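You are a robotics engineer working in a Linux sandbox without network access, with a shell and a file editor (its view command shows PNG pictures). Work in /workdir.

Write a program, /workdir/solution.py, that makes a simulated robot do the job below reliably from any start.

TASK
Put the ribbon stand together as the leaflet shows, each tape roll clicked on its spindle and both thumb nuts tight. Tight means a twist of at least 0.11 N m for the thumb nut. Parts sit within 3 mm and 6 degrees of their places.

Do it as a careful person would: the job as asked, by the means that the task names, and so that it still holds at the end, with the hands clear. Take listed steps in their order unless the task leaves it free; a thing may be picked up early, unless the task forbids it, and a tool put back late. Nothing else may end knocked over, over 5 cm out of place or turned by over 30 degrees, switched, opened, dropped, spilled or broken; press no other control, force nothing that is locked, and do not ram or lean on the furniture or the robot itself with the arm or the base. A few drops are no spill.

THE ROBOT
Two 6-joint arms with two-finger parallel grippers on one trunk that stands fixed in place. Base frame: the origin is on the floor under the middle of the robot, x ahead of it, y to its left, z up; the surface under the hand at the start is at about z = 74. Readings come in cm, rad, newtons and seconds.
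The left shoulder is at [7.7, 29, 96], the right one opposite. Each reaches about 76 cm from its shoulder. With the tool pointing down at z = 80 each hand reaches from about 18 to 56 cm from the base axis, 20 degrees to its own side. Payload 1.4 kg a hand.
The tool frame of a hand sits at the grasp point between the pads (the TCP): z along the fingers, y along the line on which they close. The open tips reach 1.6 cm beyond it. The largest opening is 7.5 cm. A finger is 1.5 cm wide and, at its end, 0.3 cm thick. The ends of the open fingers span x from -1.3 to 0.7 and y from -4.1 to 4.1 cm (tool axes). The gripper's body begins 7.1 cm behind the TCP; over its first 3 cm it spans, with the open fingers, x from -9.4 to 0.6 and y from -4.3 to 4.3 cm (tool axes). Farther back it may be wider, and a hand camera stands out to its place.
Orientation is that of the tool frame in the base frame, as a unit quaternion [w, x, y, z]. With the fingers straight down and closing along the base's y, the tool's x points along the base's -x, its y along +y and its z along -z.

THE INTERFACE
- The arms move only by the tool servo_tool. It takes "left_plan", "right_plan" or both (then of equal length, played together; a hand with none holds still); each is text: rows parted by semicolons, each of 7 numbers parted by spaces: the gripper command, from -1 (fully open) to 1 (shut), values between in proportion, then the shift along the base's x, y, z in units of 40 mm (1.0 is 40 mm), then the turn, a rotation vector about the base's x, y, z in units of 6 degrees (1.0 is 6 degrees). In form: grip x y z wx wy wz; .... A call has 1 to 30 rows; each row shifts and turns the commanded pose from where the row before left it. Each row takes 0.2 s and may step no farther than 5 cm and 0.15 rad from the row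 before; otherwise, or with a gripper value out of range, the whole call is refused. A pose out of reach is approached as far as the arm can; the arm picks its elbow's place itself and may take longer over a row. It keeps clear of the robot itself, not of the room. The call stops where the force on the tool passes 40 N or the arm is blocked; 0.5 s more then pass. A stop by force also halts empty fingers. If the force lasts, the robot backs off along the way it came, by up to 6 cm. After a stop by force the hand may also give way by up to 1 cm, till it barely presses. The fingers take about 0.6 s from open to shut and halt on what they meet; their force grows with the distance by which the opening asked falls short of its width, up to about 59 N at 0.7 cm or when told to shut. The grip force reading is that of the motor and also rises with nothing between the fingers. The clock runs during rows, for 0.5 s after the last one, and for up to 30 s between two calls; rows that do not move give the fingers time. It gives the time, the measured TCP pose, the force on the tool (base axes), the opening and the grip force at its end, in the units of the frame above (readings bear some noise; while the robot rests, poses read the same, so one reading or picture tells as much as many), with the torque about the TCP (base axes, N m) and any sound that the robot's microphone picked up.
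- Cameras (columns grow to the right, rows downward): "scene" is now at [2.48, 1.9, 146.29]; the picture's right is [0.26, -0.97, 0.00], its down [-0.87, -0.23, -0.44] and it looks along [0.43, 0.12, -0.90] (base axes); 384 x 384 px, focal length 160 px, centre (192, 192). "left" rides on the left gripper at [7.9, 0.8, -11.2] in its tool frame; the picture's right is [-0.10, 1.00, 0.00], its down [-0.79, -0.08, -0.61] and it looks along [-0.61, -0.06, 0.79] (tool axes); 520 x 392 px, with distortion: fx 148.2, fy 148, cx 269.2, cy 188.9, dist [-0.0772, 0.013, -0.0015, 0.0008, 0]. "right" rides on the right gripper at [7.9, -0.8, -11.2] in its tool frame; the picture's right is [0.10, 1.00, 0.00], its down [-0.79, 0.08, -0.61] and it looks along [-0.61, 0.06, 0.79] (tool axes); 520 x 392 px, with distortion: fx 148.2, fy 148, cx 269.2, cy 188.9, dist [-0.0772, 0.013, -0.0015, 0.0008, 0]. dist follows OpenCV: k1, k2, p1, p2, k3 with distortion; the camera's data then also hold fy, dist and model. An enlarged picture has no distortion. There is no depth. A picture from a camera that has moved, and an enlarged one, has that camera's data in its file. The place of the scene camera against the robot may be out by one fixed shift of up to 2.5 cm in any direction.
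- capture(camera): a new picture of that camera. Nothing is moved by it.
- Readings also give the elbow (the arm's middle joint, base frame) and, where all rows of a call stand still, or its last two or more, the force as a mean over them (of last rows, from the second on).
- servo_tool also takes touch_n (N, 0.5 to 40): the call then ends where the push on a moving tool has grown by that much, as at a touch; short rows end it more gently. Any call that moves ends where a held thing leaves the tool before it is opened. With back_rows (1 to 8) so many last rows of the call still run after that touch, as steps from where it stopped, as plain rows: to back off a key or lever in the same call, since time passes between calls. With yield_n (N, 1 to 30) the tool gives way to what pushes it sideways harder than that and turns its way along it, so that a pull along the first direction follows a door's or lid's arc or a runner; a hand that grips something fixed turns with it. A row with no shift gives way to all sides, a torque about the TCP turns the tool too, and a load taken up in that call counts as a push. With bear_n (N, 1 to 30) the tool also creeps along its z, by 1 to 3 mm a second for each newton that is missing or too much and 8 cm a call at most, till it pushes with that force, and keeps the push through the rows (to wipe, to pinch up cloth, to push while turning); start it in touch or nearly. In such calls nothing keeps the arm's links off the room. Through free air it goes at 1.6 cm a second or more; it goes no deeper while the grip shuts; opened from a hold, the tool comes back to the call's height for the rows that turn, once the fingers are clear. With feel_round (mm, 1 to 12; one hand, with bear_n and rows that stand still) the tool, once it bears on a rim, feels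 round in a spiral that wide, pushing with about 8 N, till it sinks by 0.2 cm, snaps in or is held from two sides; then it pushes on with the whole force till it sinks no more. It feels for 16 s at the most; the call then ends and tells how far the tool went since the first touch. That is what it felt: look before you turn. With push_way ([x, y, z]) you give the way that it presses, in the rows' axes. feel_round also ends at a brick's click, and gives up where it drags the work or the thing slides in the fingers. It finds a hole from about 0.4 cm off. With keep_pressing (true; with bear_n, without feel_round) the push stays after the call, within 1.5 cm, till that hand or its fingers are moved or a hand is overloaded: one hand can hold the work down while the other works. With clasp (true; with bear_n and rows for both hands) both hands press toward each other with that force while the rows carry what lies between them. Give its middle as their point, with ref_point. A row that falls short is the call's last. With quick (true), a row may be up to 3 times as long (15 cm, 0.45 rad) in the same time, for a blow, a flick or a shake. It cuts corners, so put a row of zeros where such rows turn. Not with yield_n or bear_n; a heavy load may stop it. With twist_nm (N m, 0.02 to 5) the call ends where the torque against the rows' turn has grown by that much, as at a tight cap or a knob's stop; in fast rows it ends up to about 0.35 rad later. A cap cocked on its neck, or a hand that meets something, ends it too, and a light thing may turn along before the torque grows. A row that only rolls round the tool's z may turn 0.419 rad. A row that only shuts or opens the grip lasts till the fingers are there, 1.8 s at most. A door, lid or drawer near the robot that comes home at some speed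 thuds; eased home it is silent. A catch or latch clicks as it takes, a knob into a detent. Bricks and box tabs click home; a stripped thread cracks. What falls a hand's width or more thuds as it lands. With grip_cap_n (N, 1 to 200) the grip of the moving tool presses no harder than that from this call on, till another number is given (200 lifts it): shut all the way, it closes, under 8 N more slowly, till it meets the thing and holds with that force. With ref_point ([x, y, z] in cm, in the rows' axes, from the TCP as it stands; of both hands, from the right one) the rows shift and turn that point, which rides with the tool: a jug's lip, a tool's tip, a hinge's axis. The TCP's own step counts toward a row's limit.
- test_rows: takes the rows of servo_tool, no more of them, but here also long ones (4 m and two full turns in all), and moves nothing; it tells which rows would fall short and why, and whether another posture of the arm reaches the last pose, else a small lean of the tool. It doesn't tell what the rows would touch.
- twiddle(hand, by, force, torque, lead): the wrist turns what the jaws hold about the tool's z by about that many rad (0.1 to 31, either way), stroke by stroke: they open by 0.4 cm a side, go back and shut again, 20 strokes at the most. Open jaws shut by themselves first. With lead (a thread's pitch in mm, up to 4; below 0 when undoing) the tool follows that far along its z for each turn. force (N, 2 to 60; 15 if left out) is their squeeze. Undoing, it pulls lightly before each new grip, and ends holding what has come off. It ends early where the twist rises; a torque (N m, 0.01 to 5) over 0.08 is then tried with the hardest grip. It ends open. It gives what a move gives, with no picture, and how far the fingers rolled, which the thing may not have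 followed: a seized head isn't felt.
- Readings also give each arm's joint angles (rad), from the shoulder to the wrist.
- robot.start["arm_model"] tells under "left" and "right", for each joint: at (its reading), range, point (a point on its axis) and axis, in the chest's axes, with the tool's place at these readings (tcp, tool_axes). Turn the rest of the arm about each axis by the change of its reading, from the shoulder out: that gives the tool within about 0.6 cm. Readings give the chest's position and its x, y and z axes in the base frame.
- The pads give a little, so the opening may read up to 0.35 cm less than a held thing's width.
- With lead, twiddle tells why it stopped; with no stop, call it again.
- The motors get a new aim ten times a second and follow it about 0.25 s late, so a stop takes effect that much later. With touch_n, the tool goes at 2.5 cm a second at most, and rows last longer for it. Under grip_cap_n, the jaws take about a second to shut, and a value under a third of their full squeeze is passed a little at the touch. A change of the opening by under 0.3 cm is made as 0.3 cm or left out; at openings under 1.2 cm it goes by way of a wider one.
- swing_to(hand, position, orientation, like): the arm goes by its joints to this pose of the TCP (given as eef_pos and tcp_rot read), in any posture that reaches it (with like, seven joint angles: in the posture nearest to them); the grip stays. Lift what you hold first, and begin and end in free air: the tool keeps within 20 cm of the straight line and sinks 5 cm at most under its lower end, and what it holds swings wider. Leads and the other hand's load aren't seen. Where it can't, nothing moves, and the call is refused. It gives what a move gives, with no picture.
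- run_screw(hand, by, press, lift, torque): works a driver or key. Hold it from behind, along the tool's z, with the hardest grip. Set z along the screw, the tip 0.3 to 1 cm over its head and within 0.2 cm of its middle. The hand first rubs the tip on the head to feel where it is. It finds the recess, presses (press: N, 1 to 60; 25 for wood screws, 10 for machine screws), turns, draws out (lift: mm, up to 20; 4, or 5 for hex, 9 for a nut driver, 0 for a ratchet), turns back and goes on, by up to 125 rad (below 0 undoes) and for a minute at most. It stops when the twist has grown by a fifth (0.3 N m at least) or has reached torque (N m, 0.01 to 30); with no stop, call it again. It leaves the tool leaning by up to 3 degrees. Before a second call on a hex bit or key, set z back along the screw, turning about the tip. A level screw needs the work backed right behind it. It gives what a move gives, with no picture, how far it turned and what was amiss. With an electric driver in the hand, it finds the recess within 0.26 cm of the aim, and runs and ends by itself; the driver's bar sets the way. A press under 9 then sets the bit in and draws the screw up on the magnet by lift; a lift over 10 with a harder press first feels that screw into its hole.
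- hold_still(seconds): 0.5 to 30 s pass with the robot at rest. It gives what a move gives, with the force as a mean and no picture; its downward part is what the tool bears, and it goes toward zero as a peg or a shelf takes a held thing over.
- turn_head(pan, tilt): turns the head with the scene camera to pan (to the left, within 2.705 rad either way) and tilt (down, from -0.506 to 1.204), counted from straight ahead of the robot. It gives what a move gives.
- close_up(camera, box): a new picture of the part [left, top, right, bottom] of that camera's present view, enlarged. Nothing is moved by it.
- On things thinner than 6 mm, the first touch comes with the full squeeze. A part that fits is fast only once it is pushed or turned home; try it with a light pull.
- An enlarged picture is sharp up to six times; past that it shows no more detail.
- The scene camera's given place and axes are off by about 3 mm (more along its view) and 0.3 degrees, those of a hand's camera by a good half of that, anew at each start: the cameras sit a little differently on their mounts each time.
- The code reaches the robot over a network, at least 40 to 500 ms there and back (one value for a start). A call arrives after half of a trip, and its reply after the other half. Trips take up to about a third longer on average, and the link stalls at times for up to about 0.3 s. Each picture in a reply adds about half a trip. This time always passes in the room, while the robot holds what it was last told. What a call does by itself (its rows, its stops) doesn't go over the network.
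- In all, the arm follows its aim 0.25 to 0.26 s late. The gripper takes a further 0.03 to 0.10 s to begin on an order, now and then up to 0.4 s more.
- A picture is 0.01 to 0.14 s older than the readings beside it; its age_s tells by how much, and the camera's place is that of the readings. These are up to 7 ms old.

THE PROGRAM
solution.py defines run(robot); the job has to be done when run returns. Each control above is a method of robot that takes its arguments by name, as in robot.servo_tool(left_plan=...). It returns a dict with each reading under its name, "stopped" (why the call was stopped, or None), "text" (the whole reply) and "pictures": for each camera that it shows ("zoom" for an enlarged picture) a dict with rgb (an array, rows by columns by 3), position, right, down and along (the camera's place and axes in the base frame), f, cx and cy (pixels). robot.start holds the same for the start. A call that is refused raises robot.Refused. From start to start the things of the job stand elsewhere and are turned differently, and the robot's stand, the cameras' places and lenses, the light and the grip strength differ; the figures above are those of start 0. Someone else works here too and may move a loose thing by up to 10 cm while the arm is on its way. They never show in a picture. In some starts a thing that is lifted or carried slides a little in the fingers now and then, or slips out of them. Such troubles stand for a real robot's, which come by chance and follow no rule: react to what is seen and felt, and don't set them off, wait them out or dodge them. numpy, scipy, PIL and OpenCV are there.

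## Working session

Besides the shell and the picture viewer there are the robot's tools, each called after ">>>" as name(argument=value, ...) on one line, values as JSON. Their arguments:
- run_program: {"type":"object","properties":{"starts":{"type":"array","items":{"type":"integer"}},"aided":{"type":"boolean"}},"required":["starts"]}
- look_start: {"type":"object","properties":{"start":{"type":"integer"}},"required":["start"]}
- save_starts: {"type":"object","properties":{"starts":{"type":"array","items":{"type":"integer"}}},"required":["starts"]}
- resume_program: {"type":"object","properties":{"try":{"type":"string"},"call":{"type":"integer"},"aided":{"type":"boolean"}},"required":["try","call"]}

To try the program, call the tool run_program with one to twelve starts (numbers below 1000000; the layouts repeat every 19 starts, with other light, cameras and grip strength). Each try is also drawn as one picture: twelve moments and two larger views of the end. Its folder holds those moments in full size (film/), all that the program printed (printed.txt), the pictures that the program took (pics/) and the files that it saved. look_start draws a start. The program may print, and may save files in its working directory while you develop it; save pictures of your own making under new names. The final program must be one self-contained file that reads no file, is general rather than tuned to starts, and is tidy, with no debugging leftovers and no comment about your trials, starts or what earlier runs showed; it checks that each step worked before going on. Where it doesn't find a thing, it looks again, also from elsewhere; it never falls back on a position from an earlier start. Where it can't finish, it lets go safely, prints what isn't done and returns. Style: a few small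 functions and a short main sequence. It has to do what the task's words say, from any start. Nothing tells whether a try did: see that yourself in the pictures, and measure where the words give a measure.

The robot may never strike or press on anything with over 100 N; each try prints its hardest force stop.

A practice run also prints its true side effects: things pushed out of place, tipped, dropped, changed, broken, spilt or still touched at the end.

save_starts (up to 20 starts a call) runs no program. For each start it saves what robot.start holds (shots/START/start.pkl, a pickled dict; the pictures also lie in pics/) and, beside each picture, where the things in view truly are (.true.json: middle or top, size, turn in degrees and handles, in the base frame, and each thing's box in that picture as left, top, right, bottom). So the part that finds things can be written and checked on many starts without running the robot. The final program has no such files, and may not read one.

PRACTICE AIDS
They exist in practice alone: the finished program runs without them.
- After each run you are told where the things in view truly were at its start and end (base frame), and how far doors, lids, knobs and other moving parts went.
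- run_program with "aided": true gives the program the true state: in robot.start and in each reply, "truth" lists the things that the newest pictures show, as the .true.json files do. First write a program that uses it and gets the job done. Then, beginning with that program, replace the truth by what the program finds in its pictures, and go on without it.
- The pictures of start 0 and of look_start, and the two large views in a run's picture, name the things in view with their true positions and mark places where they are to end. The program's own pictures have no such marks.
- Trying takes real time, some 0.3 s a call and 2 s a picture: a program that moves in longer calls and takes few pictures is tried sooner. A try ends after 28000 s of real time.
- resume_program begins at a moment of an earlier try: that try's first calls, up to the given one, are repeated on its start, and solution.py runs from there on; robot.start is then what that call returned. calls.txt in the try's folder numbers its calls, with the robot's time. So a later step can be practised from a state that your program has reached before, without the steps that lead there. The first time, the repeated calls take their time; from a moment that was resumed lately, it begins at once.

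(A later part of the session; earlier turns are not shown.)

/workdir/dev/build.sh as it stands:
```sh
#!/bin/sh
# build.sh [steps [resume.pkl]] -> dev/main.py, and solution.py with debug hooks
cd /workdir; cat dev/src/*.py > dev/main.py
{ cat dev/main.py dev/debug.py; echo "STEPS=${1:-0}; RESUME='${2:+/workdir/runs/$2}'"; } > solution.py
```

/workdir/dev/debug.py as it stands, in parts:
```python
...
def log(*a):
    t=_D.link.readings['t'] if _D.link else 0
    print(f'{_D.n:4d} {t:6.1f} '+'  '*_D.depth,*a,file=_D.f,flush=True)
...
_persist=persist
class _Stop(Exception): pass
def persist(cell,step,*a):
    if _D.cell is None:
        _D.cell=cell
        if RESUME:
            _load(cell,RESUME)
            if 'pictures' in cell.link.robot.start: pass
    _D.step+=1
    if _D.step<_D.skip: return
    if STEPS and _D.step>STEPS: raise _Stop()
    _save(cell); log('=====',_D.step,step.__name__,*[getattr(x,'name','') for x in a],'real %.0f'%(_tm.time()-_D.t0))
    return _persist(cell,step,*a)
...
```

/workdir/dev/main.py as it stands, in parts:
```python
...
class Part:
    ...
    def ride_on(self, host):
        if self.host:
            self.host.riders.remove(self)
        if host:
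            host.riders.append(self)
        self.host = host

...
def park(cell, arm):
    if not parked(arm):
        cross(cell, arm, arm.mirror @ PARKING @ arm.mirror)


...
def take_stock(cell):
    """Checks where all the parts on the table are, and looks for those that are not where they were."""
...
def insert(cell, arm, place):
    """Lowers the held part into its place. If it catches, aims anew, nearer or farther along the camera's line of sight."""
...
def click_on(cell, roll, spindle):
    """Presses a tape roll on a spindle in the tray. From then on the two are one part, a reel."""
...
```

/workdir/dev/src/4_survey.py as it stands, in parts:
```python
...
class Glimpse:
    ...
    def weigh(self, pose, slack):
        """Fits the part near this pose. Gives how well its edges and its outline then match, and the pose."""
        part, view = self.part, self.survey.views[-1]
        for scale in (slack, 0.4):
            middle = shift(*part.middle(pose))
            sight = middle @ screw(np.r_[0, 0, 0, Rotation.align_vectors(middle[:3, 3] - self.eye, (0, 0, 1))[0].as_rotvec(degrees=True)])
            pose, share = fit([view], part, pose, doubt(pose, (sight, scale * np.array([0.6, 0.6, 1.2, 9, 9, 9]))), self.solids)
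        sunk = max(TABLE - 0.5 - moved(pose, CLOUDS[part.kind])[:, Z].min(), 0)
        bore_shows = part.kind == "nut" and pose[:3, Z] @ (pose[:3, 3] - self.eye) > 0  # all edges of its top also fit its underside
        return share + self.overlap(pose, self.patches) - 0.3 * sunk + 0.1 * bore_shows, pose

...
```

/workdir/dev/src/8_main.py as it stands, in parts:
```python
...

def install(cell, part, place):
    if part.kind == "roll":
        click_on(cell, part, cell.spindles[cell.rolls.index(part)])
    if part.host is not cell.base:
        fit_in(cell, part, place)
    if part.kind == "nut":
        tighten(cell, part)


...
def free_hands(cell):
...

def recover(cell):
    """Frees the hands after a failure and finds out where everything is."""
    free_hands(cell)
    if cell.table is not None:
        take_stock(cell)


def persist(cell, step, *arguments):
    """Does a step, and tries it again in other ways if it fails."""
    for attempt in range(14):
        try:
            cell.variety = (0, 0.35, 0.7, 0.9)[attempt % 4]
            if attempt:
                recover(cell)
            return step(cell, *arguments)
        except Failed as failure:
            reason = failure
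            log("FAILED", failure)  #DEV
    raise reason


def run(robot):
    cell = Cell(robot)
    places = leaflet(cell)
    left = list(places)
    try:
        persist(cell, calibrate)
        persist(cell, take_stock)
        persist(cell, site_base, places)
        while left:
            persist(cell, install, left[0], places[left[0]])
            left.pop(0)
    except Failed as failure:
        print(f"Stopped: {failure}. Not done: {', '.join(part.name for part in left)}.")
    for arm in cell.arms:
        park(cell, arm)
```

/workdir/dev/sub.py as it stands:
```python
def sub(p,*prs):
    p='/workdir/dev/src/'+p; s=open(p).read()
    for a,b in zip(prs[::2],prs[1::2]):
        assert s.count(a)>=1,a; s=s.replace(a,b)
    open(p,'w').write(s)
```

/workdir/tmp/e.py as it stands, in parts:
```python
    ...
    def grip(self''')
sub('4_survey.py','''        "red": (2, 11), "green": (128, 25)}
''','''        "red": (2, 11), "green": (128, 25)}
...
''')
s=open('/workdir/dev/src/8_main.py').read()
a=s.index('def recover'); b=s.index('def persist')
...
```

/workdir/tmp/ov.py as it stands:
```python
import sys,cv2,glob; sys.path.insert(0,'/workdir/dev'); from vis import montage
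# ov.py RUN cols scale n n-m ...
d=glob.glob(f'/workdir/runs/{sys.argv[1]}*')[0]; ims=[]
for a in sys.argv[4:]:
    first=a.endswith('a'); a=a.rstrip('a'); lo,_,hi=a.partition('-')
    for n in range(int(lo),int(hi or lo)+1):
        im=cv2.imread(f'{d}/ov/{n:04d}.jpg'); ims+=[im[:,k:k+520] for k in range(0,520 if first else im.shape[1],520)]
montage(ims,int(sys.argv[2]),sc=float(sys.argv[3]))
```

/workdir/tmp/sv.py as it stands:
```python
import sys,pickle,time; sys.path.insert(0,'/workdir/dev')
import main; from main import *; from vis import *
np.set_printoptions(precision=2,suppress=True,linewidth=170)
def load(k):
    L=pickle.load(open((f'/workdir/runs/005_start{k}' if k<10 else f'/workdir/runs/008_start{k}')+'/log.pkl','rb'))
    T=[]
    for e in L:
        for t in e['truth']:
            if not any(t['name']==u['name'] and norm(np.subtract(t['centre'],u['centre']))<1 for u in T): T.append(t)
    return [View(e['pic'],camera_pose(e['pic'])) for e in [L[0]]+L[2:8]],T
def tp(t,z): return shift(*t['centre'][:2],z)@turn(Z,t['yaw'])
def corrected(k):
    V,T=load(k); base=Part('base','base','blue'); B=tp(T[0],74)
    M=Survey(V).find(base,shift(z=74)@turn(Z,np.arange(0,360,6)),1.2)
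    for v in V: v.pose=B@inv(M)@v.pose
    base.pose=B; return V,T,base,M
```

```bash
cd /workdir; cat dev/sub.py; cat tmp/ev.sh; cat tmp/chk.py; cat tmp/t6.py; ls runs | tail -12; df -h /workdir | tail -1; nproc
```

```text
def sub(p,*prs):
    p='/workdir/dev/src/'+p; s=open(p).read()
    for a,b in zip(prs[::2],prs[1::2]):
        assert s.count(a)>=1,a; s=s.replace(a,b)
    open(p,'w').write(s)
#!/bin/sh
# ev.sh RUN : compact event list
for d in /workdir/runs/$1*; do echo "## $(basename $d)"; python3 - $d/out.txt <<'P'
import sys,re
o=[]
for l in open(sys.argv[1]):
    w=l.split()
    if not w: continue
    if '=====' in l: o.append('['+w[0]+' '+' '.join(w[4:-2]).replace('install ','').replace(' spool','').replace(' roll','')+']')
    elif 'FAILED' in l and 'test drop' not in l: o.append(w[0]+' FAIL:'+' '.join(w[3:]))
    elif 'STOPPED' in l and 'torque grew' not in l: o.append(w[0]+' STOP:'+l.split('):')[-1][:70].strip())
    elif 'HEARD' in l: o.append(' '.join(w[3:]))
    elif 'TEXT' in l: o.append('T:'+l.split('(row')[-1].split(':')[1][:24].replace('the arm would meet','').strip())
    elif 'RECOG' in l or 'DROPPED' in l: o.append(' '.join(w[2:]).replace('[ ','['))
    elif 'test drop' in l: pass
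    elif 'SLID' in l: o.append(w[0]+' '+' '.join(w[2:]))
    elif 'CRASH' in l: o.append(w[0]+' CRASH')
    elif 'END' in l: o.append('END '+w[1])
    elif ' wiggle' in l: o.append('w')
    elif ' offset' in l:
        v=[float(x) for x in re.findall(r'inf|[\d.]+',l.split('[')[-1])]
        if v[0]>.3 or v[1]>6: o.append(f'off{v}')
t=' '.join(o); t=re.sub(r'(T:the )+','T:body ',t); t=re.sub(r'(\[\d+ [^\]]*\] (snap |w )?)+(\[\d+ [a-z][^\]]*\])',r'\3',t); print(t.replace('; the commanded pose is now the measured',''))
P
done
"""chk.py RUN : end state against the leaflet, from the truth saved by the debug hook"""
import sys,glob,pickle,numpy as np
G={'cheek':[(x,-.4,78.1) for x in(-11.2,-7.6,-4)],'bar':[(-7.6,-5.1,80)],'red tape':[(-9.35,1.8,80.2)],'green tape':[(-5.75,1.8,80.2)],'spindle':[(-9.35,1.8,80.2),(-5.75,1.8,80.2)],
'pink':[(1.8,.5,77.3)],'gold':[(9.3,.5,77.3)],'purple':[(1.8,.5,80.3)],'teal':[(9.3,.5,80.3)],'spacer':[(1.8,.5,78.8),(9.3,.5,78.8)],'nut':[(1.8,.5,82.5),(9.3,.5,82.5)]}
for d in sorted(sum([glob.glob(f'/workdir/runs/{a}*') for a in sys.argv[1:]],[])):
    try: T=pickle.load(open(d+'/st/end.pkl','rb'))
    except Exception: print(d[14:],'no end'); continue
    b=[t for t in T if 'base' in t['name']][0]; a=np.radians(b['yaw']); R=np.array([[np.cos(a),np.sin(a),0],[-np.sin(a),np.cos(a),0],[0,0,1]]); o=[];w=0
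    for k,gs in G.items():
        for g in gs:
            e=[(np.linalg.norm(R@(np.array(t['centre'])-[*b['centre'][:2],0])-g),t['tilt']) for t in T if k in t['name']]
            e,tl=min(e) if e else (9,0); tl=min(abs(tl-q) for q in(0,90,180))
            if e>.28 or tl>3: o.append(f'{k}:{e:.2f}/{tl}')
            w=max(w,e)
    print(d[14:],'worst %.2f'%w,' '.join(o)[:150])
"""offline: can the planner get fallen parts to their places?"""
from sv import *; import copy
class FakeRobot:
    def __init__(s,k): s.start=pickle.load(open(f'/workdir/shots/{k%19}/start.pkl','rb'))
def cellfrom(run,n):
    s=pickle.load(open(f'/workdir/runs/{run}/st/{n}.pkl','rb')); c=Cell(FakeRobot(int(run.split('start')[1])))
    P=[c.base,c.tray,*c.rolls,*c.spools,*c.nuts,*c.cheeks,c.bar,*c.rings,*c.spindles]; N={p.name:p for p in P}
    c.head_error,c.fixed,c.table=s['rest']
    for a,v in zip(c.arms,s['arms']): a.offsets,a.mount,a.opening,a.command=v
    for p,(k,pose,f,h) in zip(P,s['parts']): p.kind,p.pose,p.found=k,pose,f; p.ride_on(N.get(h))
    return c
def plan(cell,part,place):
    out=''
    for _ in range(5):
        giver=None
        if part.kind in RESCUES and (part.pose[Z,Z]<.72 or access(cell,part)==0):
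            def pk(cell,giver,part,grip):
                grip=inv(part.pose)@best_turn(cell,giver,part,part.pose,grip,3)@grip
                giver.load,giver.hold,giver.width=part,inv(grip),handling(part).width; part.found=False
                giver.rise=lambda *a:None; giver.glide=lambda q,*a:setattr(giver,'pose',lambda:giver.forward(q))
            main.pick=pk
            def pd(cell,arm,spot): T=np.degrees(np.arccos(spot[Z,Z].clip(-1,1))); ax=np.cross(spot[:3,Z],(0,0,1)); ax/=norm(ax)+1e-9; to=0 if T<50 else 90 if T<140 else 180; arm.load.pose=shift(*spot[:2,3],74)@part.resting(screw(np.r_[0,0,0,ax*(T-to)])@spot); arm.load.found=True; arm.load=None
            main.put_down=pd
            try: giver=raise_up(cell,part); out+='H'+giver.side[0]
            except Failed as e:
                if 'handed' not in str(e): raise
                set_aside(cell,[a for a in cell.arms if a.load][0]); out+='S%.0f'%np.degrees(np.arccos(part.pose[Z,Z].clip(-1,1))); continue
        arm,grip,spot=route(cell,part,place.host.pose@place.pose,place.entry)
        out+=arm.side[0]+'(%.2f)'%cell.note[2]
        if giver: giver.load=None
        if spot is None: return out
        part.pose=spot
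    return out+' NOWAY'
main.travel=lambda c,a,g:setattr(a,'pose',lambda:g); main.measure_hold=lambda *a:True; main.look_at=lambda *a:None
import glob,os
def states(run): return sorted(int(os.path.basename(f)[:-4]) for f in glob.glob(f'/workdir/runs/{run}/st/[0-9]*.pkl'))
if __name__=='__main__':
  R=np.random.default_rng(1)
  A={'cheek':[turn(X,90),turn(X,-90)],'bar':[turn(X,90),turn(X,-90),turn(X,180)],'reel':[turn(X,12),turn(X,168),turn(X,90)],'nut':[turn(X,180),turn(X,90)],'spool':[turn(X,90),turn(X,25)],'ring':[turn(X,90),turn(X,25)],'roll':[turn(X,90)]}
  I={'cheek':1,'bar':3,'reel':5,'roll':4,'spool':7,'ring':8,'nut':12}
  for kind in sys.argv[1:]:
    for att in A[kind]:
      o=[]
      for run in('041_start402','041_start403','041_start404','041_start405','041_start408','041_start409'):
        cell=cellfrom(run,states(run)[3+I[kind]]); places=leaflet(cell); part=list(places)[I[kind]]; part.kind=kind; part.lose()
        r=shift(*-part.middle(att)[:2],-moved(att,part.cloud())[:,Z].min())@att
        P=spots(cell,part,[r],200); P=P[norm(P[:,:2,3]-cell.base.pose[:2,3],axis=1)<20]; part.pose=P[0]; part.found=True
        try: o.append(plan(cell,part,places[part]))
        except Failed as e: o.append('FAIL '+str(e)[:8])
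      print(kind,'%.0f'%np.degrees(np.arctan2(att[2,1],att[2,2])),' | '.join(o),flush=True)
044_start1
044_start16
044_start3
044_start6
045_start1
045_start11
045_start13
045_start16
045_start3
045_start6
045_start7
045_start9
/dev/vda        252G  9.1G   73G  12% /
2
```

```bash
cd /workdir; cp -r dev/src tmp/src_045b; python3 - <<'P'
import sys; sys.path.insert(0,'dev')
from sub import sub
sub('4_survey.py','0.1 * bore_shows','0.15 * bore_shows')
sub('8_main.py','''def install(cell, part, place):
    if part.kind == "roll":
        click_on(cell, part, cell.spindles[cell.rolls.index(part)])
    if part.host is not cell.base:
''','''def on_its_post(nut, place):
    local = inv(place.host.pose @ place.pose) @ nut.pose
    return nut.found and norm(local[:3, 3] / (1, 1, 2)) < 0.5 and local[Z, Z] > 0.97


def install(cell, part, place):
    if part.kind == "roll":
        click_on(cell, part, cell.spindles[cell.rolls.index(part)])
    if part.kind == "nut" and on_its_post(part, place):
        part.ride_on(cell.base)
    if part.host is not cell.base:
''',
'''def recover(cell):
    """Frees the hands after a failure and finds out where everything is."""
    free_hands(cell)
    if cell.table is not None:
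        take_stock(cell)


def persist(cell, step, *arguments):
    """Does a step, and tries it again in other ways if it fails."""
    for attempt in range(14):
        try:
            cell.variety = (0, 0.35, 0.7, 0.9)[attempt % 4]
            if attempt:
                recover(cell)
            return step(cell, *arguments)
        except Failed as failure:
            reason = failure
            log("FAILED", failure)  #DEV
    raise reason
''','''def recover(cell):
    """Frees the hands after a failure and finds out where everything is."""
    free_hands(cell)
    if cell.table is not None:
        take_stock(cell)


def retire(cell):
    """Takes the hands clear of the work, empty."""
    free_hands(cell)
    for arm in cell.arms:
        park(cell, arm)


def persist(cell, step, *arguments):
    """Does a step, and tries it again in other ways if it fails. Tells whether it got done."""
    for attempt in range(14):
        try:
            cell.variety = (0, 0.35, 0.7, 0.9)[attempt % 4]
            if attempt:
                recover(cell)
            step(cell, *arguments)
            return True
        except Exception as failure:
            print(f"Setback: {failure}.")
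            log("FAILED", failure, "" if isinstance(failure, Failed) else "CRASH " + _tb.format_exc())  #DEV
    return False
''',
'''    left = list(places)
    try:
        persist(cell, calibrate)
        persist(cell, take_stock)
        persist(cell, site_base, places)
        while left:
            persist(cell, install, left[0], places[left[0]])
            left.pop(0)
    except Failed as failure:
        print(f"Stopped: {failure}. Not done: {', '.join(part.name for part in left)}.")
    for arm in cell.arms:
        park(cell, arm)
''','''    left = list(places)
    if persist(cell, calibrate) and persist(cell, take_stock) and persist(cell, site_base, places):
        while left and persist(cell, install, left[0], places[left[0]]):
            left.pop(0)
    persist(cell, retire)
    print(f"Not done: {', '.join(part.name for part in left)}." if left else "The ribbon stand is put together.")
''')
P
sed -n '/def free_hands/,/def recover/p' dev/src/8_main.py
```

```text
def free_hands(cell):
    for arm in cell.arms:
        if arm.load and arm.holds():
            arm.load.lose()
        elif arm.load:
            arm.load.pose, arm.load.found, arm.load = arm.pose() @ arm.hold, False, None
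        if not arm.load and not parked(arm):
            arm.grip(max(arm.opening, arm.reading("grip_width") + 1.4))
            arm.rise(HOVER)
    for arm in cell.arms:
        if arm.load:
            set_aside(cell, arm)


def recover(cell):
```

```bash
cd /workdir; sed -i 's/    if _D.step<_D.skip: return$/    if _D.step<_D.skip: return True/' dev/debug.py; sed -i 's/^class _Stop(Exception): pass/class _Stop(BaseException): pass/' dev/debug.py; echo "dict(cheek=.15,bar=.5,roll=.1,reel=.2,spool=.08,ring=.15,nut=.7)" > dev/DROPS; sh dev/build.sh; python3 -c "import solution"
```

```text
(no output)
```

>>> run_program(starts=[503,510,507,505,500,496,498,494], aided=true)

```text
start 503: the program ran to its end; ended at 690 s after 527 calls; force stops 0; side effects: none; picture: runs/046_start503/film.png
truly, at the start (base frame, cm): ribbon stand base middle [45.5, 6.0, 78.3], turned -90.0 degrees; stand cheek middle [48.3, -12.4, 77.7], turned -90.0 degrees; stand cheek middle [48.3, -16.6, 77.7], turned -90.0 degrees; stand cheek middle [48.3, -20.8, 77.7], turned -90.0 degrees; tear bar middle [39.7, -17.6, 76.5], turned -90.0 degrees; tape spindle middle [34.9, -13.6, 77.0], turned -90.0 degrees; tape spindle middle [34.9, -21.1, 77.0], turned -90.0 degrees; pink ribbon spool middle [60.2, 30.2, 75.1], turned -136.0 degrees; gold ribbon spool middle [25.3, 33.5, 75.1], turned -57.0 degrees; purple ribbon spool middle [34.5, 36.0, 75.1], turned -96.0 degrees; teal ribbon spool middle [50.7, 25.6, 75.1], turned -83.0 degrees; spacer ring middle [28.9, -13.6, 77.0], turned -90.0 degrees; spacer ring middle [28.9, -21.1, 77.0], turned -90.0 degrees; red tape roll middle [31.3, 11.1, 74.9], turned -102.0 degrees; green tape roll middle [25.8,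 0.4, 74.9], turned -144.0 degrees; thumb nut middle [55.3, 0.4, 74.9], turned 88.0 degrees
truly, at the end (base frame, cm): ribbon stand base middle [36.1, 7.6, 78.3], turned -80.0 degrees; stand cheek middle [33.8, 18.5, 78.1], turned -80.0 degrees; stand cheek middle [34.4, 15.0, 78.1], turned -80.0 degrees; stand cheek middle [35.1, 11.4, 78.1], turned -80.0 degrees; tear bar middle [32.1, 13.9, 80.1], turned -80.0 degrees; tape spindle middle [34.9, -13.6, 77.0], turned -90.0 degrees; tape spindle middle [34.9, -21.1, 77.0], turned -90.0 degrees; pink ribbon spool middle [60.2, 30.2, 75.1], turned -136.0 degrees; gold ribbon spool middle [25.3, 33.5, 75.1], turned -57.0 degrees; purple ribbon spool middle [34.5, 36.0, 75.1], turned -96.0 degrees; teal ribbon spool middle [50.7, 25.6, 75.1], turned -83.0 degrees; spacer ring middle [28.9, -13.6, 77.0], turned -90.0 degrees; spacer ring middle [28.9, -21.1, 77.0], turned -90.0 degrees; red tape roll middle [43.4, 29.8, 74.9], turned -133.0 degrees; green tape roll middle [25.8, 0.4, 74.9], turned -144.0 degrees; thumb nut middle [55.3, 0.4, 74.9], turned 88.0 degrees
Setback: test drop.
Setback: test drop.
Setback: no hand can get at the bar 1.
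Setback: no hand can get at the bar 1.
Setback: no hand can get at the bar 1.
Setback: no hand can get at the bar 1.
Setback: no hand can get at the bar 1.
Setback: no hand can get at the bar 1.
Setback: no hand can get at the bar 1.
Setback: no hand can get at the bar 1.
Setback: no hand can get at the bar 1.
Setback: no hand can get at the bar 1.
Setback: no hand can get at the bar 1.
Setback: no hand can get at the bar 1.
Setback: no hand can get at the bar 1.
Not done: bar 1, red roll, green roll, pink spool, gold spool, ring 1, ring 2, purple spool, teal spool, nut 1, nut 2.

start 510: the program ran to its end; ended at 878 s after 505 calls; force stops 0; side effects: none; picture: runs/046_start510/film.png
truly, at the start (base frame, cm): ribbon stand base middle [38.9, 13.8, 78.3], turned -98.0 degrees; stand cheek middle [42.7, -8.5, 77.7], turned -91.0 degrees; stand cheek middle [42.6, -12.6, 77.7], turned -91.0 degrees; stand cheek middle [42.5, -16.8, 77.7], turned -91.0 degrees; tear bar middle [34.0, -13.5, 76.5], turned -91.0 degrees; tape spindle middle [29.2, -9.4, 77.0], turned -91.0 degrees; tape spindle middle [29.1, -16.9, 77.0], turned -91.0 degrees; pink ribbon spool middle [36.0, 43.5, 75.1], turned -84.0 degrees; gold ribbon spool middle [55.1, 37.8, 75.1], turned -146.0 degrees; purple ribbon spool middle [37.4, 33.6, 75.1], turned 154.0 degrees; teal ribbon spool middle [56.9, 14.1, 75.1], turned -77.0 degrees; spacer ring middle [23.2, -9.2, 77.0], turned -91.0 degrees; spacer ring middle [23.1, -16.7, 77.0], turned -91.0 degrees; red tape roll middle [22.6, 15.6, 74.9], turned 159.0 degrees; green tape roll middle [21.9, 5.2, 74.9], turned -147.0 degrees; thumb nut middle [25.7, 23.7, 74.9], turned -64.0 degrees
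truly, at the end (base frame, cm): ribbon stand base middle [38.9, 13.8, 78.3], turned -98.0 degrees; stand cheek middle [40.0, 24.9, 78.1], turned -98.0 degrees; stand cheek middle [39.5, 21.3, 78.1], turned -97.0 degrees; stand cheek middle [39.0, 17.8, 78.1], turned -97.0 degrees; tear bar middle [37.1, 21.8, 80.1], turned -98.0 degrees; tape spindle middle [29.2, -9.4, 77.0], turned -91.0 degrees; tape spindle middle [29.1, -16.9, 77.0], turned -91.0 degrees; pink ribbon spool middle [36.0, 43.5, 75.1], turned -84.0 degrees; gold ribbon spool middle [55.1, 37.8, 75.1], turned -146.0 degrees; purple ribbon spool middle [37.4, 33.6, 75.1], turned 154.0 degrees; teal ribbon spool middle [56.9, 14.1, 75.1], turned -77.0 degrees; spacer ring middle [23.2, -9.2, 77.0], turned -91.0 degrees; spacer ring middle [23.1, -16.7, 77.0], turned -91.0 degrees; red tape roll middle [22.6, 15.6, 74.9], turned 159.0 degrees; green tape roll middle [21.9, 5.2, 74.9], turned -147.0 degrees; thumb nut middle [25.7, 23.7, 74.9], turned -64.0 degrees
Setback: test drop.
Setback: no hand can get at the bar 1.
Setback: no hand can get at the bar 1.
Setback: no hand can get at the bar 1.
Setback: no hand can get at the bar 1.
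Setback: no hand can get at the bar 1.
Setback: no hand can get at the bar 1.
Setback: no hand can get at the bar 1.
Setback: no hand can get at the bar 1.
Setback: no hand can get at the bar 1.
Setback: no hand can get at the bar 1.
Setback: no hand can get at the bar 1.
Setback: no hand can get at the bar 1.
Setback: no hand can get at the bar 1.
Not done: bar 1, red roll, green roll, pink spool, gold spool, ring 1, ring 2, purple spool, teal spool, nut 1, nut 2.

start 507: the program ran to its end; ended at 1638 s after 1049 calls; force stops 0; side effects: none; picture: runs/046_start507/film.png
truly, at the start (base frame, cm): ribbon stand base middle [40.5, 1.0, 78.3], turned -90.0 degrees; stand cheek middle [44.5, -16.9, 77.7], turned -88.0 degrees; stand cheek middle [44.6, -21.1, 77.7], turned -88.0 degrees; stand cheek middle [44.7, -25.3, 77.7], turned -88.0 degrees; tear bar middle [36.0, -22.4, 76.5], turned -88.0 degrees; tape spindle middle [31.1, -18.5, 77.0], turned -88.0 degrees; tape spindle middle [31.3, -26.0, 77.0], turned -88.0 degrees; pink ribbon spool middle [57.1, 28.5, 75.1], turned 40.0 degrees; gold ribbon spool middle [44.7, 22.4, 75.1], turned 150.0 degrees; purple ribbon spool middle [36.1, 24.3, 75.1], turned 3.0 degrees; teal ribbon spool middle [53.3, -2.8, 75.1], turned 83.0 degrees; spacer ring middle [25.1, -18.6, 77.0], turned -88.0 degrees; spacer ring middle [25.3, -26.1, 77.0], turned -88.0 degrees; red tape roll middle [23.3, 24.1, 74.9], turned -55.0 degrees; green tape roll middle [22.6, -4.6, 74.9], turned 1.0 degrees; thumb nut middle [21.3, 14.7, 74.9], turned -35.0 degrees
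truly, at the end (base frame, cm): ribbon stand base middle [40.5, 1.0, 78.3], turned -90.0 degrees; stand cheek middle [40.1, 12.2, 78.1], turned -90.0 degrees; stand cheek middle [40.1, 8.6, 78.1], turned -90.0 degrees; stand cheek middle [40.1, 5.0, 78.1], turned -90.0 degrees; tear bar middle [35.5, 8.6, 80.0], turned -90.0 degrees; tape spindle middle [42.3, 10.3, 80.2], turned -179.0 degrees; tape spindle middle [42.3, 6.8, 80.2], turned 180.0 degrees; pink ribbon spool middle [41.0, -0.8, 77.3], turned -52.0 degrees; gold ribbon spool middle [41.1, -8.2, 77.3], turned 27.0 degrees; purple ribbon spool middle [41.0, -0.7, 80.3], turned -12.0 degrees; teal ribbon spool middle [41.1, -8.2, 80.3], turned 54.0 degrees; spacer ring middle [41.1, -0.8, 78.8], turned 176.0 degrees; spacer ring middle [41.0, -8.2, 78.8], turned 163.0 degrees; red tape roll middle [42.3, 10.3, 80.2], turned -179.0 degrees; green tape roll middle [42.3, 6.8, 80.2], turned 0.0 degrees; thumb nut middle [41.0, -8.2, 83.1], turned 75.0 degrees
Setback: test drop.
Setback: test drop.
Setback: test drop.
Setback: test drop.
Setback: the nut 2 is not where it was.
The ribbon stand is put together.

start 505: the program ran to its end; ended at 2683 s after 1609 calls; force stops 0; side effects: rs nut on the floor; picture: runs/046_start505/film.png
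truly, at the start (base frame, cm): ribbon stand base middle [44.3, 5.0, 78.3], turned -91.0 degrees; stand cheek middle [46.5, -13.9, 77.7], turned -93.0 degrees; stand cheek middle [46.3, -18.1, 77.7], turned -93.0 degrees; stand cheek middle [46.1, -22.3, 77.7], turned -93.0 degrees; tear bar middle [37.7, -18.6, 76.5], turned -93.0 degrees; tape spindle middle [33.1, -14.4, 77.0], turned -93.0 degrees; tape spindle middle [32.7, -21.9, 77.0], turned -93.0 degrees; pink ribbon spool middle [63.4, 35.7, 75.1], turned 66.0 degrees; gold ribbon spool middle [46.9, 25.7, 75.1], turned -165.0 degrees; purple ribbon spool middle [29.3, 15.9, 75.1], turned 158.0 degrees; teal ribbon spool middle [58.0, 3.3, 75.1], turned -55.0 degrees; spacer ring middle [27.1, -14.1, 77.0], turned -93.0 degrees; spacer ring middle [26.7, -21.6, 77.0], turned -93.0 degrees; red tape roll middle [34.6, 25.3, 74.9], turned 0.0 degrees; green tape roll middle [27.8, 0.7, 74.9], turned 172.0 degrees; thumb nut middle [26.1, 25.6, 74.9], turned -100.0 degrees
truly, at the end (base frame, cm): ribbon stand base middle [40.1, 7.6, 78.3], turned -92.0 degrees; stand cheek middle [40.0, 18.8, 78.1], turned -92.0 degrees; stand cheek middle [39.9, 15.2, 78.1], turned -92.0 degrees; stand cheek middle [39.8, 11.6, 78.1], turned -92.0 degrees; tear bar middle [35.4, 15.4, 80.0], turned -92.0 degrees; tape spindle middle [42.2, 16.9, 80.2], turned 178.0 degrees; tape spindle middle [42.1, 13.3, 80.2], turned 178.0 degrees; pink ribbon spool middle [40.5, 5.8, 77.3], turned 106.0 degrees; gold ribbon spool middle [40.2, -1.7, 77.3], turned 39.0 degrees; purple ribbon spool middle [40.6, 5.8, 80.3], turned 151.0 degrees; teal ribbon spool middle [40.2, -1.6, 80.3], turned -153.0 degrees; spacer ring middle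 [40.6, 5.8, 78.8], turned 178.0 degrees; spacer ring middle [40.2, -1.6, 78.8], turned 88.0 degrees; red tape roll middle [42.2, 16.9, 80.2], turned -2.0 degrees; green tape roll middle [42.1, 13.3, 80.2], turned 178.0 degrees; thumb nut middle [-26.1, 76.6, 1.6], turned 137.0 degrees
Setback: test drop.
Setback: no hand can get at the cheek 3.
Setback: test drop.
Setback: test drop.
Setback: test drop.
Setback: the nut 2 or its place was not found.
Setback: the nut 2 or its place was not found.
Setback: the left arm can't get through.
Setback: the nut 2 or its place was not found.
Setback: the nut 2 or its place was not found.
Setback: the nut 2 or its place was not found.
Setback: the nut 2 or its place was not found.
Setback: the nut 2 or its place was not found.
Setback: the nut 2 or its place was not found.
Setback: the nut 2 or its place was not found.
Setback: the nut 2 or its place was not found.
Setback: the nut 2 or its place was not found.
Setback: the nut 2 or its place was not found.
Not done: nut 2.

start 500: the program ran to its end; ended at 1014 s after 874 calls; force stops 0; side effects: none; picture: runs/046_start500/film.png
truly, at the start (base frame, cm): ribbon stand base middle [40.5, 1.0, 78.3], turned -90.0 degrees; stand cheek middle [47.3, -17.5, 77.7], turned -91.0 degrees; stand cheek middle [47.3, -21.7, 77.7], turned -91.0 degrees; stand cheek middle [47.2, -25.9, 77.7], turned -91.0 degrees; tear bar middle [38.7, -22.6, 76.5], turned -91.0 degrees; tape spindle middle [33.9, -18.5, 77.0], turned -91.0 degrees; tape spindle middle [33.8, -26.0, 77.0], turned -91.0 degrees; pink ribbon spool middle [44.6, 23.5, 75.1], turned 146.0 degrees; gold ribbon spool middle [55.8, 7.8, 75.1], turned 173.0 degrees; purple ribbon spool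 middle [34.7, 31.4, 75.1], turned 113.0 degrees; teal ribbon spool middle [60.9, 29.7, 75.1], turned -2.0 degrees; spacer ring middle [27.9, -18.4, 77.0], turned -91.0 degrees; spacer ring middle [27.8, -25.9, 77.0], turned -91.0 degrees; red tape roll middle [22.4, 26.8, 74.9], turned -89.0 degrees; green tape roll middle [23.8, 2.8, 74.9], turned -83.0 degrees; thumb nut middle [36.5, 19.2, 74.9], turned 82.0 degrees
truly, at the end (base frame, cm): ribbon stand base middle [40.5, 1.0, 78.3], turned -90.0 degrees; stand cheek middle [40.1, 12.2, 78.1], turned -90.0 degrees; stand cheek middle [40.1, 8.6, 78.1], turned -90.0 degrees; stand cheek middle [40.1, 5.0, 78.1], turned -90.0 degrees; tear bar middle [35.5, 8.6, 80.0], turned -90.0 degrees; tape spindle middle [42.3, 10.3, 80.2], turned -180.0 degrees; tape spindle middle [42.3, 6.7, 80.2], turned -179.0 degrees; pink ribbon spool middle [41.0, -0.8, 77.3], turned 26.0 degrees; gold ribbon spool middle [41.1, -8.2, 77.3], turned 156.0 degrees; purple ribbon spool middle [41.0, -0.7, 80.3], turned 142.0 degrees; teal ribbon spool middle [41.0, -8.2, 80.3], turned -92.0 degrees; spacer ring middle [41.0, -0.9, 78.8], turned -149.0 degrees; spacer ring middle [41.0, -8.2, 78.8], turned -58.0 degrees; red tape roll middle [42.3, 10.3, 80.2], turned 0.0 degrees; green tape roll middle [42.3, 6.7, 80.2], turned -179.0 degrees; thumb nut middle [38.0, 6.6, 79.4], turned 60.0 degrees
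Setback: test drop.
Setback: test drop.
Setback: no hand can get at the nut 1.
Setback: no hand can get at the nut 1.
Setback: no hand can get at the nut 1.
Setback: no hand can get at the nut 1.
Setback: no hand can get at the nut 1.
Setback: no hand can get at the nut 1.
Setback: no hand can get at the nut 1.
Setback: no hand can get at the nut 1.
Setback: no hand can get at the nut 1.
Setback: no hand can get at the nut 1.
Setback: no hand can get at the nut 1.
Setback: no hand can get at the nut 1.
Setback: no hand can get at the nut 1.
Not done: nut 1, nut 2.

start 496: the program ran to its end; ended at 1626 s after 1094 calls; force stops 0; side effects: none; picture: runs/046_start496/film.png
truly, at the start (base frame, cm): ribbon stand base middle [53.6, 4.8, 78.3], turned -47.0 degrees; stand cheek middle [53.2, -15.3, 77.7], turned -93.0 degrees; stand cheek middle [53.0, -19.5, 77.7], turned -93.0 degrees; stand cheek middle [52.7, -23.7, 77.7], turned -93.0 degrees; tear bar middle [44.3, -20.1, 76.5], turned -93.0 degrees; tape spindle middle [39.7, -15.8, 77.0], turned -93.0 degrees; tape spindle middle [39.3, -23.3, 77.0], turned -93.0 degrees; pink ribbon spool middle [38.0, 27.9, 75.1], turned 139.0 degrees; gold ribbon spool middle [45.2, 37.7, 75.1], turned -94.0 degrees; purple ribbon spool middle [71.3, 36.5, 75.1], turned 111.0 degrees; teal ribbon spool middle [58.2, 30.5, 75.1], turned -55.0 degrees; spacer ring middle [33.7, -15.5, 77.0], turned -93.0 degrees; spacer ring middle [33.3, -23.0, 77.0], turned -93.0 degrees; red tape roll middle [33.5, 3.1, 74.9], turned -86.0 degrees; green tape roll middle [35.0, -5.7, 74.9], turned 90.0 degrees; thumb nut middle [34.7, 11.7, 74.9], turned -72.0 degrees
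truly, at the end (base frame, cm): ribbon stand base middle [38.9, 15.4, 78.3], turned -10.0 degrees; stand cheek middle [27.9, 17.1, 78.1], turned -11.0 degrees; stand cheek middle [31.4, 16.4, 78.1], turned -10.0 degrees; stand cheek middle [34.9, 15.7, 78.1], turned -10.0 degrees; tear bar middle [30.5, 11.9, 80.0], turned 169.0 degrees; tape spindle middle [30.1, 18.9, 80.2], turned -101.0 degrees; tape spindle middle [33.6, 18.2, 80.2], turned -100.0 degrees; pink ribbon spool middle [40.8, 15.5, 77.3], turned 56.0 degrees; gold ribbon spool middle [48.1, 14.2, 77.3], turned 109.0 degrees; purple ribbon spool middle [40.7, 15.6, 80.3], turned 57.0 degrees; teal ribbon spool middle [48.1, 14.2, 80.3], turned -4.0 degrees; spacer ring middle [40.8, 15.5, 78.8], turned 127.0 degrees; spacer ring middle [48.1, 14.2, 78.8], turned -115.0 degrees; red tape roll middle [30.1, 18.9, 80.2], turned -101.0 degrees; green tape roll middle [33.6, 18.2, 80.2], turned 80.0 degrees; thumb nut middle [40.8, 15.6, 83.1], turned -70.0 degrees
Setback: test drop.
Setback: the green roll is not where it was.
Setback: test drop.
Setback: test drop.
Setback: the nut 2 can't be handed over.
Setback: the nut 2 can't be handed over.
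Setback: the nut 2 is not where it was.
The ribbon stand is put together.

start 498: the program ran to its end; ended at 1940 s after 1320 calls; force stops 0; side effects: none; picture: runs/046_start498/film.png
truly, at the start (base frame, cm): ribbon stand base middle [55.6, 12.5, 78.3], turned -91.0 degrees; stand cheek middle [58.4, -6.3, 77.7], turned -85.0 degrees; stand cheek middle [58.8, -10.4, 77.7], turned -85.0 degrees; stand cheek middle [59.1, -14.6, 77.7], turned -85.0 degrees; tear bar middle [50.3, -12.2, 76.5], turned -85.0 degrees; tape spindle middle [45.2, -8.6, 77.0], turned -85.0 degrees; tape spindle middle [45.8, -16.1, 77.0], turned -85.0 degrees; pink ribbon spool middle [73.9, 37.3, 75.1], turned -79.0 degrees; gold ribbon spool middle [64.6, 35.5, 75.1], turned 151.0 degrees; purple ribbon spool middle [51.8, 34.6, 75.1], turned 138.0 degrees; teal ribbon spool middle [70.0, 26.0, 75.1], turned 150.0 degrees; spacer ring middle [39.2, -9.2, 77.0], turned -85.0 degrees; spacer ring middle [39.8, -16.6, 77.0], turned -85.0 degrees; red tape roll middle [41.3, 13.4, 74.9], turned -12.0 degrees; green tape roll middle [70.5, 6.7, 74.9], turned -146.0 degrees; thumb nut middle [35.3, 20.2, 74.9], turned 178.0 degrees
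truly, at the end (base frame, cm): ribbon stand base middle [37.6, 12.4, 78.3], turned -86.0 degrees; stand cheek middle [36.5, 23.5, 78.1], turned -87.0 degrees; stand cheek middle [36.7, 19.9, 78.1], turned -87.0 degrees; stand cheek middle [36.9, 16.3, 78.1], turned -87.0 degrees; tear bar middle [32.1, 19.6, 80.0], turned -86.0 degrees; tape spindle middle [38.8, 21.9, 80.2], turned -177.0 degrees; tape spindle middle [39.0, 18.3, 80.2], turned -177.0 degrees; pink ribbon spool middle [72.9, 38.7, 75.1], turned -64.0 degrees; gold ribbon spool middle [64.6, 35.5, 75.1], turned 151.0 degrees; purple ribbon spool middle [51.8, 34.6, 75.1], turned 138.0 degrees; teal ribbon spool middle [70.0, 26.0, 75.1], turned 150.0 degrees; spacer ring middle [39.1, -9.0, 77.0], turned -85.0 degrees; spacer ring middle [39.7, -16.5, 77.0], turned -85.0 degrees; red tape roll middle [38.8, 21.9, 80.2], turned 3.0 degrees; green tape roll middle [39.0, 18.3, 80.2], turned -177.0 degrees; thumb nut middle [38.9, 41.6, 74.9], turned 111.0 degrees
Setback: test drop.
Setback: test drop.
Setback: test drop.
Setback: the pink spool or its place was not found.
Setback: the pink spool or its place was not found.
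Setback: the pink spool or its place was not found.
Setback: the pink spool or its place was not found.
Setback: the pink spool or its place was not found.
Setback: the pink spool or its place was not found.
Setback: the pink spool or its place was not found.
Setback: the pink spool or its place was not found.
Setback: the pink spool or its place was not found.
Setback: the pink spool or its place was not found.
Setback: the pink spool or its place was not found.
Setback: the pink spool or its place was not found.
Setback: the pink spool or its place was not found.
Not done: pink spool, gold spool, ring 1, ring 2, purple spool, teal spool, nut 1, nut 2.

start 494: the program ran to its end; ended at 1151 s after 876 calls; force stops 0; side effects: none; picture: runs/046_start494/film.png
truly, at the start (base frame, cm): ribbon stand base middle [43.7, 15.2, 78.3], turned 15.0 degrees; stand cheek middle [49.6, -10.5, 77.7], turned -90.0 degrees; stand cheek middle [49.5, -14.7, 77.7], turned -90.0 degrees; stand cheek middle [49.5, -18.9, 77.7], turned -90.0 degrees; tear bar middle [40.9, -15.7, 76.5], turned -90.0 degrees; tape spindle middle [36.2, -11.7, 77.0], turned -90.0 degrees; tape spindle middle [36.1, -19.2, 77.0], turned -90.0 degrees; pink ribbon spool middle [35.5, 44.8, 75.1], turned 28.0 degrees; gold ribbon spool middle [26.4, 33.9, 75.1], turned -58.0 degrees; purple ribbon spool middle [54.9, 37.1, 75.1], turned 141.0 degrees; teal ribbon spool middle [42.3, 32.5, 75.1], turned 143.0 degrees; spacer ring middle [30.2, -11.6, 77.0], turned -90.0 degrees; spacer ring middle [30.1, -19.1, 77.0], turned -90.0 degrees; red tape roll middle [23.2, 19.1, 74.9], turned -91.0 degrees; green tape roll middle [20.7, -3.2, 74.9], turned -67.0 degrees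; thumb nut middle [30.8, 0.9, 74.9], turned -21.0 degrees
truly, at the end (base frame, cm): ribbon stand base middle [41.2, 15.2, 78.3], turned 25.0 degrees; stand cheek middle [31.2, 10.1, 78.1], turned 25.0 degrees; stand cheek middle [34.5, 11.6, 78.1], turned 25.0 degrees; stand cheek middle [37.8, 13.2, 78.1], turned 25.0 degrees; tear bar middle [36.4, 7.5, 80.0], turned -155.0 degrees; tape spindle middle [32.0, 12.8, 80.2], turned -65.0 degrees; tape spindle middle [35.3, 14.4, 80.2], turned -65.0 degrees; pink ribbon spool middle [42.7, 16.5, 77.3], turned 113.0 degrees; gold ribbon spool middle [49.4, 19.6, 77.3], turned -109.0 degrees; purple ribbon spool middle [42.6, 16.4, 80.3], turned -149.0 degrees; teal ribbon spool middle [49.4, 19.5, 80.3], turned 168.0 degrees; spacer ring middle [42.7, 16.5, 78.8], turned -50.0 degrees; spacer ring middle [49.4, 19.6, 78.8], turned 10.0 degrees; red tape roll middle [32.0, 12.8, 80.2], turned 115.0 degrees; green tape roll middle [35.3, 14.4, 80.2], turned -65.0 degrees; thumb nut middle [42.6, 16.4, 83.1], turned -5.0 degrees
Setback: test drop.
The ribbon stand is put together.
```

```bash
cd /workdir; sh tmp/ev.sh 046 | python3 -c "
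import sys,re
for l in sys.stdin:
    l=re.sub(r'(\d+ FAIL:(no hand can get at the \w+ \d|the [a-z0-9 ]+ or its place was not found) ){2,}',lambda m:m.group(0)[:60]+'... ',l); print(l[:1500],end='' if len(l)<1500 else '\n')"
```

```text
## 046_start494
[767 nut 2] DROPPED nut 2 1.0 [48.02 19.04 87.4 ] RECOG nut 2 q [2. 1.6 1.4] #165 [44.4 11.2 77. ] tilt 5 w [862 retire] END 1146.6
## 046_start496
[40 site_base] 84 STOP:the arm was blocked one T:body arm can't take that [290 red] DROPPED red roll 1.0 [39.69 -14.78 82.88] RECOG red roll q [2. 2. 2. 1.9] #58 [39.5 -15.1 76.7] tilt 0 snap [426 green] 434 FAIL:the green roll is not where it was RECOG green roll q [2. 1.9 1.9 1.9] #82 [39.5 2. 75.2] tilt 1 snap [650 ring 1] thud DROPPED ring 1 0.8 [38.19 10.91 88.49] T:joint 6 at its end (1 i RECOG ring 1 q [1.8 1.8 1.3] #121 [38.1 10.5 76.8] tilt 1 [909 nut 2] DROPPED nut 2 0.8 [43.56 17.67 88.14] RECOG nut 2 q [1.9 1.8 1.8 1.3] #171 [48.2 20.3 77.1] tilt 179 957 FAIL:the nut 2 can't be handed over 962 SLID nut 2 [ 0. 0.2 -0.3 -4.2 4.9 -1.4] 992 FAIL:the nut 2 can't be handed over 1024 FAIL:the nut 2 is not where it was RECOG nut 2 q [1.9 1.8 1.8 1.3] #188 [51.7 3.1 74.7] tilt 1 w [1081 retire] END 1621.1
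## 046_start498
[143 cheek 1] DROPPED cheek 1 0.8 [50.66 4.87 82.71] RECOG cheek 1 q [1.9 1.8 1.8 1.8] #21 [50.9 5.4 77.4] tilt 1 [345 bar 1] DROPPED bar 1 0.8 [35.37 11.55 88.33] RECOG bar 1 q [1.2 0. ] #59 [37.6 18.5 75.5] tilt 123 RECOG bar 1 q [1.1 0.8 0. ] #61 [36.4 1.4 76.2] tilt 90 RECOG bar 1 q [1.6 0.9 0.7] #64 [36.6 1. 76.1] tilt 89 RECOG bar 1 q [1.7 1.7 1.6 1.4] #67 [35.9 1.2 76.6] tilt 91 [736 pink] DROPPED pink spool 0.0 [73.4 38.2 78.79] 805 FAIL:the pink spool or its place was not found 858 FAIL:... [1305 retire] END 1937.2
## 046_start500
[158 bar 1] DROPPED bar 1 0.0 [38.01 -25.6 80.94] T:body RECOG bar 1 q [1.6 1.5 1.1] #42 [40.2 -24.1 75.8] tilt 89 w [740 nut 1] DROPPED nut 1 0.6 [39.51 6.54 89.93] RECOG nut 1 q [1.8 1.7 1.3 0.9] #148 [38. 5.8 79.2] tilt 32 778 FAIL:no hand can get at the nut 1 788 FAIL:no hand can g... [865 retire] END 976.0
## 046_start503
[41 site_base] DROPPED nut 2 0.3 [36.13 27.28 81.29] RECOG nut 2 q [1.9 1.9 1.9 1.9] #16 [35.3 25.7 74.5] tilt 1 [144 cheek 1] w w w w [301 bar 1] DROPPED bar 1 1.0 [30.46 12.5 86.31] T:body RECOG bar 1 q [1.6 1.2 1.2 0.8] #60 [32.4 14. 79.8] tilt 126 RECOG bar 1 q [1.6 1.1 0.9] #64 [32.5 13.9 79.6] tilt 127 RECOG bar 1 q [0. 0.] #67 [30.1 14.3 84.4] tilt 0 RECOG bar 1 q [1.1 0.3 0. ] #69 [45.2 -43.9 85.1] tilt 140 RECOG bar 1 q [1.1 0.2] #72 [19.7 -6.1 81. ] tilt 58 RECOG bar 1 q [0.9 0.4 0. ] #74 [32.5 14.5 85.7] tilt 13 RECOG bar 1 q [1.7 1.6 1.4 1.1] #77 [32.5 14.5 80.2] tilt 128 430 FAIL:no hand can get at the bar 1 441 FAIL:no hand can g... [518 retire] END 673.2
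## 046_start505
[80 cheek 1] w w w w 162 SLID cheek 1 [-0.7 0.1 -1.2 2.3 14. -0.1] [170 cheek 2] 193 SLID cheek 2 [-0.5 0.2 0. -0.1 1.9 0.1] [219 cheek 3] DROPPED cheek 3 0.3 [44.55 -13.36 86.05] RECOG cheek 3 q [1.8 1.8 1.8 1.7] #41 [45.5 -9.5 76.3] tilt 65 260 FAIL:no hand can get at the cheek 3 [396 red] DROPPED red roll 1.0 [32.32 -15.73 82.67] RECOG red roll q [2. 2. 1.9] #74 [39.6 -18.9 76.7] tilt 0 snap [892 nut 1] DROPPED nut 1 0.8 [41.88 10.78 89.79] RECOG nut 1 q [1.9 1.9 1.8 1.7] #161 [29.8 4.1 74.8] tilt 0 [978 nut 2] thud DROPPED nut 2 0.6 [35. 8.35 88.68] thud 1055 FAIL:the nut 2 or its place was not found T:body 1108 FAIL:the nut 2 or its place was not found T:body 1125 FAIL:the left arm can't get through 1180 FAIL:the nut 2 or its place was not found 1232 FAIL:the... T:body 1497 FAIL:the nut 2 or its place was not found T:body 1541 FAIL:the nut 2 or its place was not found 1597 FAIL:the... [1597 retire] END 2677.5
## 046_start507
[164 bar 1] DROPPED bar 1 1.0 [36.04 6.53 86.48] RECOG bar 1 q [1.3 1. 0.6] #37 [38.7 8.5 77.7] tilt 78 RECOG bar 1 q [1.1 0.5] #40 [43.7 6.1 77. ] tilt 89 RECOG bar 1 q [0.1 0. 0. 0. ] #42 [36.1 8.3 84.6] tilt 0 RECOG bar 1 q [1.1 0.3 0.3 0.3] #46 [20.4 -10.9 83.9] tilt 100 RECOG bar 1 q [1.2 1. 0.4 0.3] #50 [20.5 8.1 84.2] tilt 66 RECOG bar 1 q [0.8 0.5 0.3 0.2] #54 [23.1 18.4 80.1] tilt 123 RECOG bar 1 q [1.4 1.2 1.1] #58 [36.4 8. 80.3] tilt 2 RECOG bar 1 q [1.6 1.4 1. ] #61 [36.5 8.3 80.2] tilt 0 [349 red] snap DROPPED red roll 0.0 [31.18 -19.1 81.02] T:body RECOG red roll q [1.9 1.9 1.9 1.9] #80 [31.7 -19.2 77. ] tilt 0 [634 gold] DROPPED gold spool 0.0 [45.53 22.21 78.6 ] RECOG gold spool q [1.9 1.9 1.8 1.6] #127 [44.6 22.3 74.8] tilt 0 [763 ring 2] thud DROPPED ring 2 0.6 [35.33 -16.15 88.96] RECOG ring 2 q [1.8 1.8 1.8 1.1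] #150 [35.1 -16.1 76.2] tilt 15 817 SLID ring 2 [ -0. -0.4 0.2 -10.4 -10. 0.3] [958 nut 2] 966 FAIL:the nut 2 is not where it was RECOG nut 2 q [1.9 1.8 1.8 1.7] #191 [21.9 14.4 74.7] tilt 0 w [1037 retire] END 1635.5
## 046_start510
[0 g] T:body [35 g] RECOG nut 2 q [1.9 1.9 1.8 1.8] #11 [19.7 24.1 74.8] tilt 4 [203 bar 1] DROPPED bar 1 1.0 [36.28 23.39 86.4 ] RECOG nut 2 q [1.9 1.9 1.8 1.8] #49 [19.8 24.3 74.9] tilt 0 RECOG bar 1 q [1.6 1.5 1.5 1.1] #53 [38.3 21.4 80. ] tilt 127 258 FAIL:no hand can get at the bar 1 RECOG nut 2 q [1.9 1.9 1.8 1.8] #57 [19.7 24.4 74.9] tilt 1 281 FAIL:no hand can get at the bar 1 RECOG nut 2 q [1.9 1.9 1.8 1.8] #61 [19.6 24.1 74.9] tilt 0 303 FAIL:no hand can get at the bar 1 RECOG nut 2 q [1.8 1.8 1.8 1.5] #65 [19.8 24. 74.7] tilt 0 325 FAIL:no hand can get at the bar 1 RECOG nut 2 q [1.8 1.8 1.8 1.7] #69 [19.6 24. 74.7] tilt 1 347 FAIL:no hand can get at the bar 1 357 FAIL:no hand can g... RECOG nut 2 q [1.9 1.9 1.8 1.8] #73 [19.6 24.1 74.7] tilt 0 376 FAIL:no hand can get at the bar 1 386 FAIL:no hand can g... RECOG nut 2 q [1.9 1.9 1.8 1.8] #77 [19.7 24. 74.8] tilt 0 405 FAIL:no hand can get at the bar 1 RECOG nut 2 q [1.9 1.9 1.9 1.8] #81 [19.5 24.2 74.8] tilt 0 427 FAIL:no hand can get at the bar 1 RECOG nut 2 q [1.9 1.9 1.7 1.3] #85 [19.7 24.1 74.8] tilt 1 449 FAIL:no hand can get at the bar 1 RECOG nut 2 q [1.9 1.9 1.8 1.8] #89 [19.9 24.2 74.7] tilt 1 471 FAIL:no hand can get at the bar 1 RECOG nut 2 q [1.9 1.9 1.8 1.8] #93 [19.7 24.2 74.8] tilt 0 493 FAIL:no hand can get at the bar 1 [493 retire] END 875.2
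```

```bash
cd /workdir; cat tmp/t8.py | head -30; python3 tmp/ov.py 046_start503 2 1 77-78 ; cp tmp/a.png tmp/a1.png; python3 tmp/ov.py 046_start500 2 1 148-149; python3 - <<'P'
import cv2,numpy as np
a,b=cv2.imread('/workdir/tmp/a1.png'),cv2.imread('/workdir/tmp/a.png'); cv2.imwrite('/workdir/tmp/a.png',np.vstack([a,b]))
P
```

```text
from t7 import *
for run,n,pt in (('3',183,(52.8,10.5,75)),('9',17,(38.3,24.4,75)),('16',11,(20,24,75)),('9',421,(40.3,3,77)),('9',289,(59,-8,75)),('16',240,(28.3,8.9,75))):
    c,part,G=loadrec('045_start'+run,n); o=[]
    for t in (0,180):
        P=[shift(*g.behind(g.nearest(np.array(pt))[0],pt[2]))@turn(X,t)@shift(z=-.9) for g in G if g.patches]
        o.append(np.round([g.weigh(p,1)[0] for g,p in zip([g for g in G if g.patches],P)],2))
    print(run,n,*o)
c,part,G=loadrec('045_start1',38); part.pose=recog(c,part,G,np.array([40,5.6,79.]))[0][0][1]; part.found=True
for H in [HANDLING['cheek']]+RESCUES['cheek']:
  for arm in c.arms:
    T=part.pose@H.grips; ok=rate(arm,part,T,3)>0.05
    if ok.any(): r=room(arm,arm.inverse(shift(z=.4)@T[ok]),hand_balls(arm,opening_for(H.width)),c.obstacles(part)); print(H.width,arm.side,ok.sum(),np.sort(r)[::-1][:4])
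```

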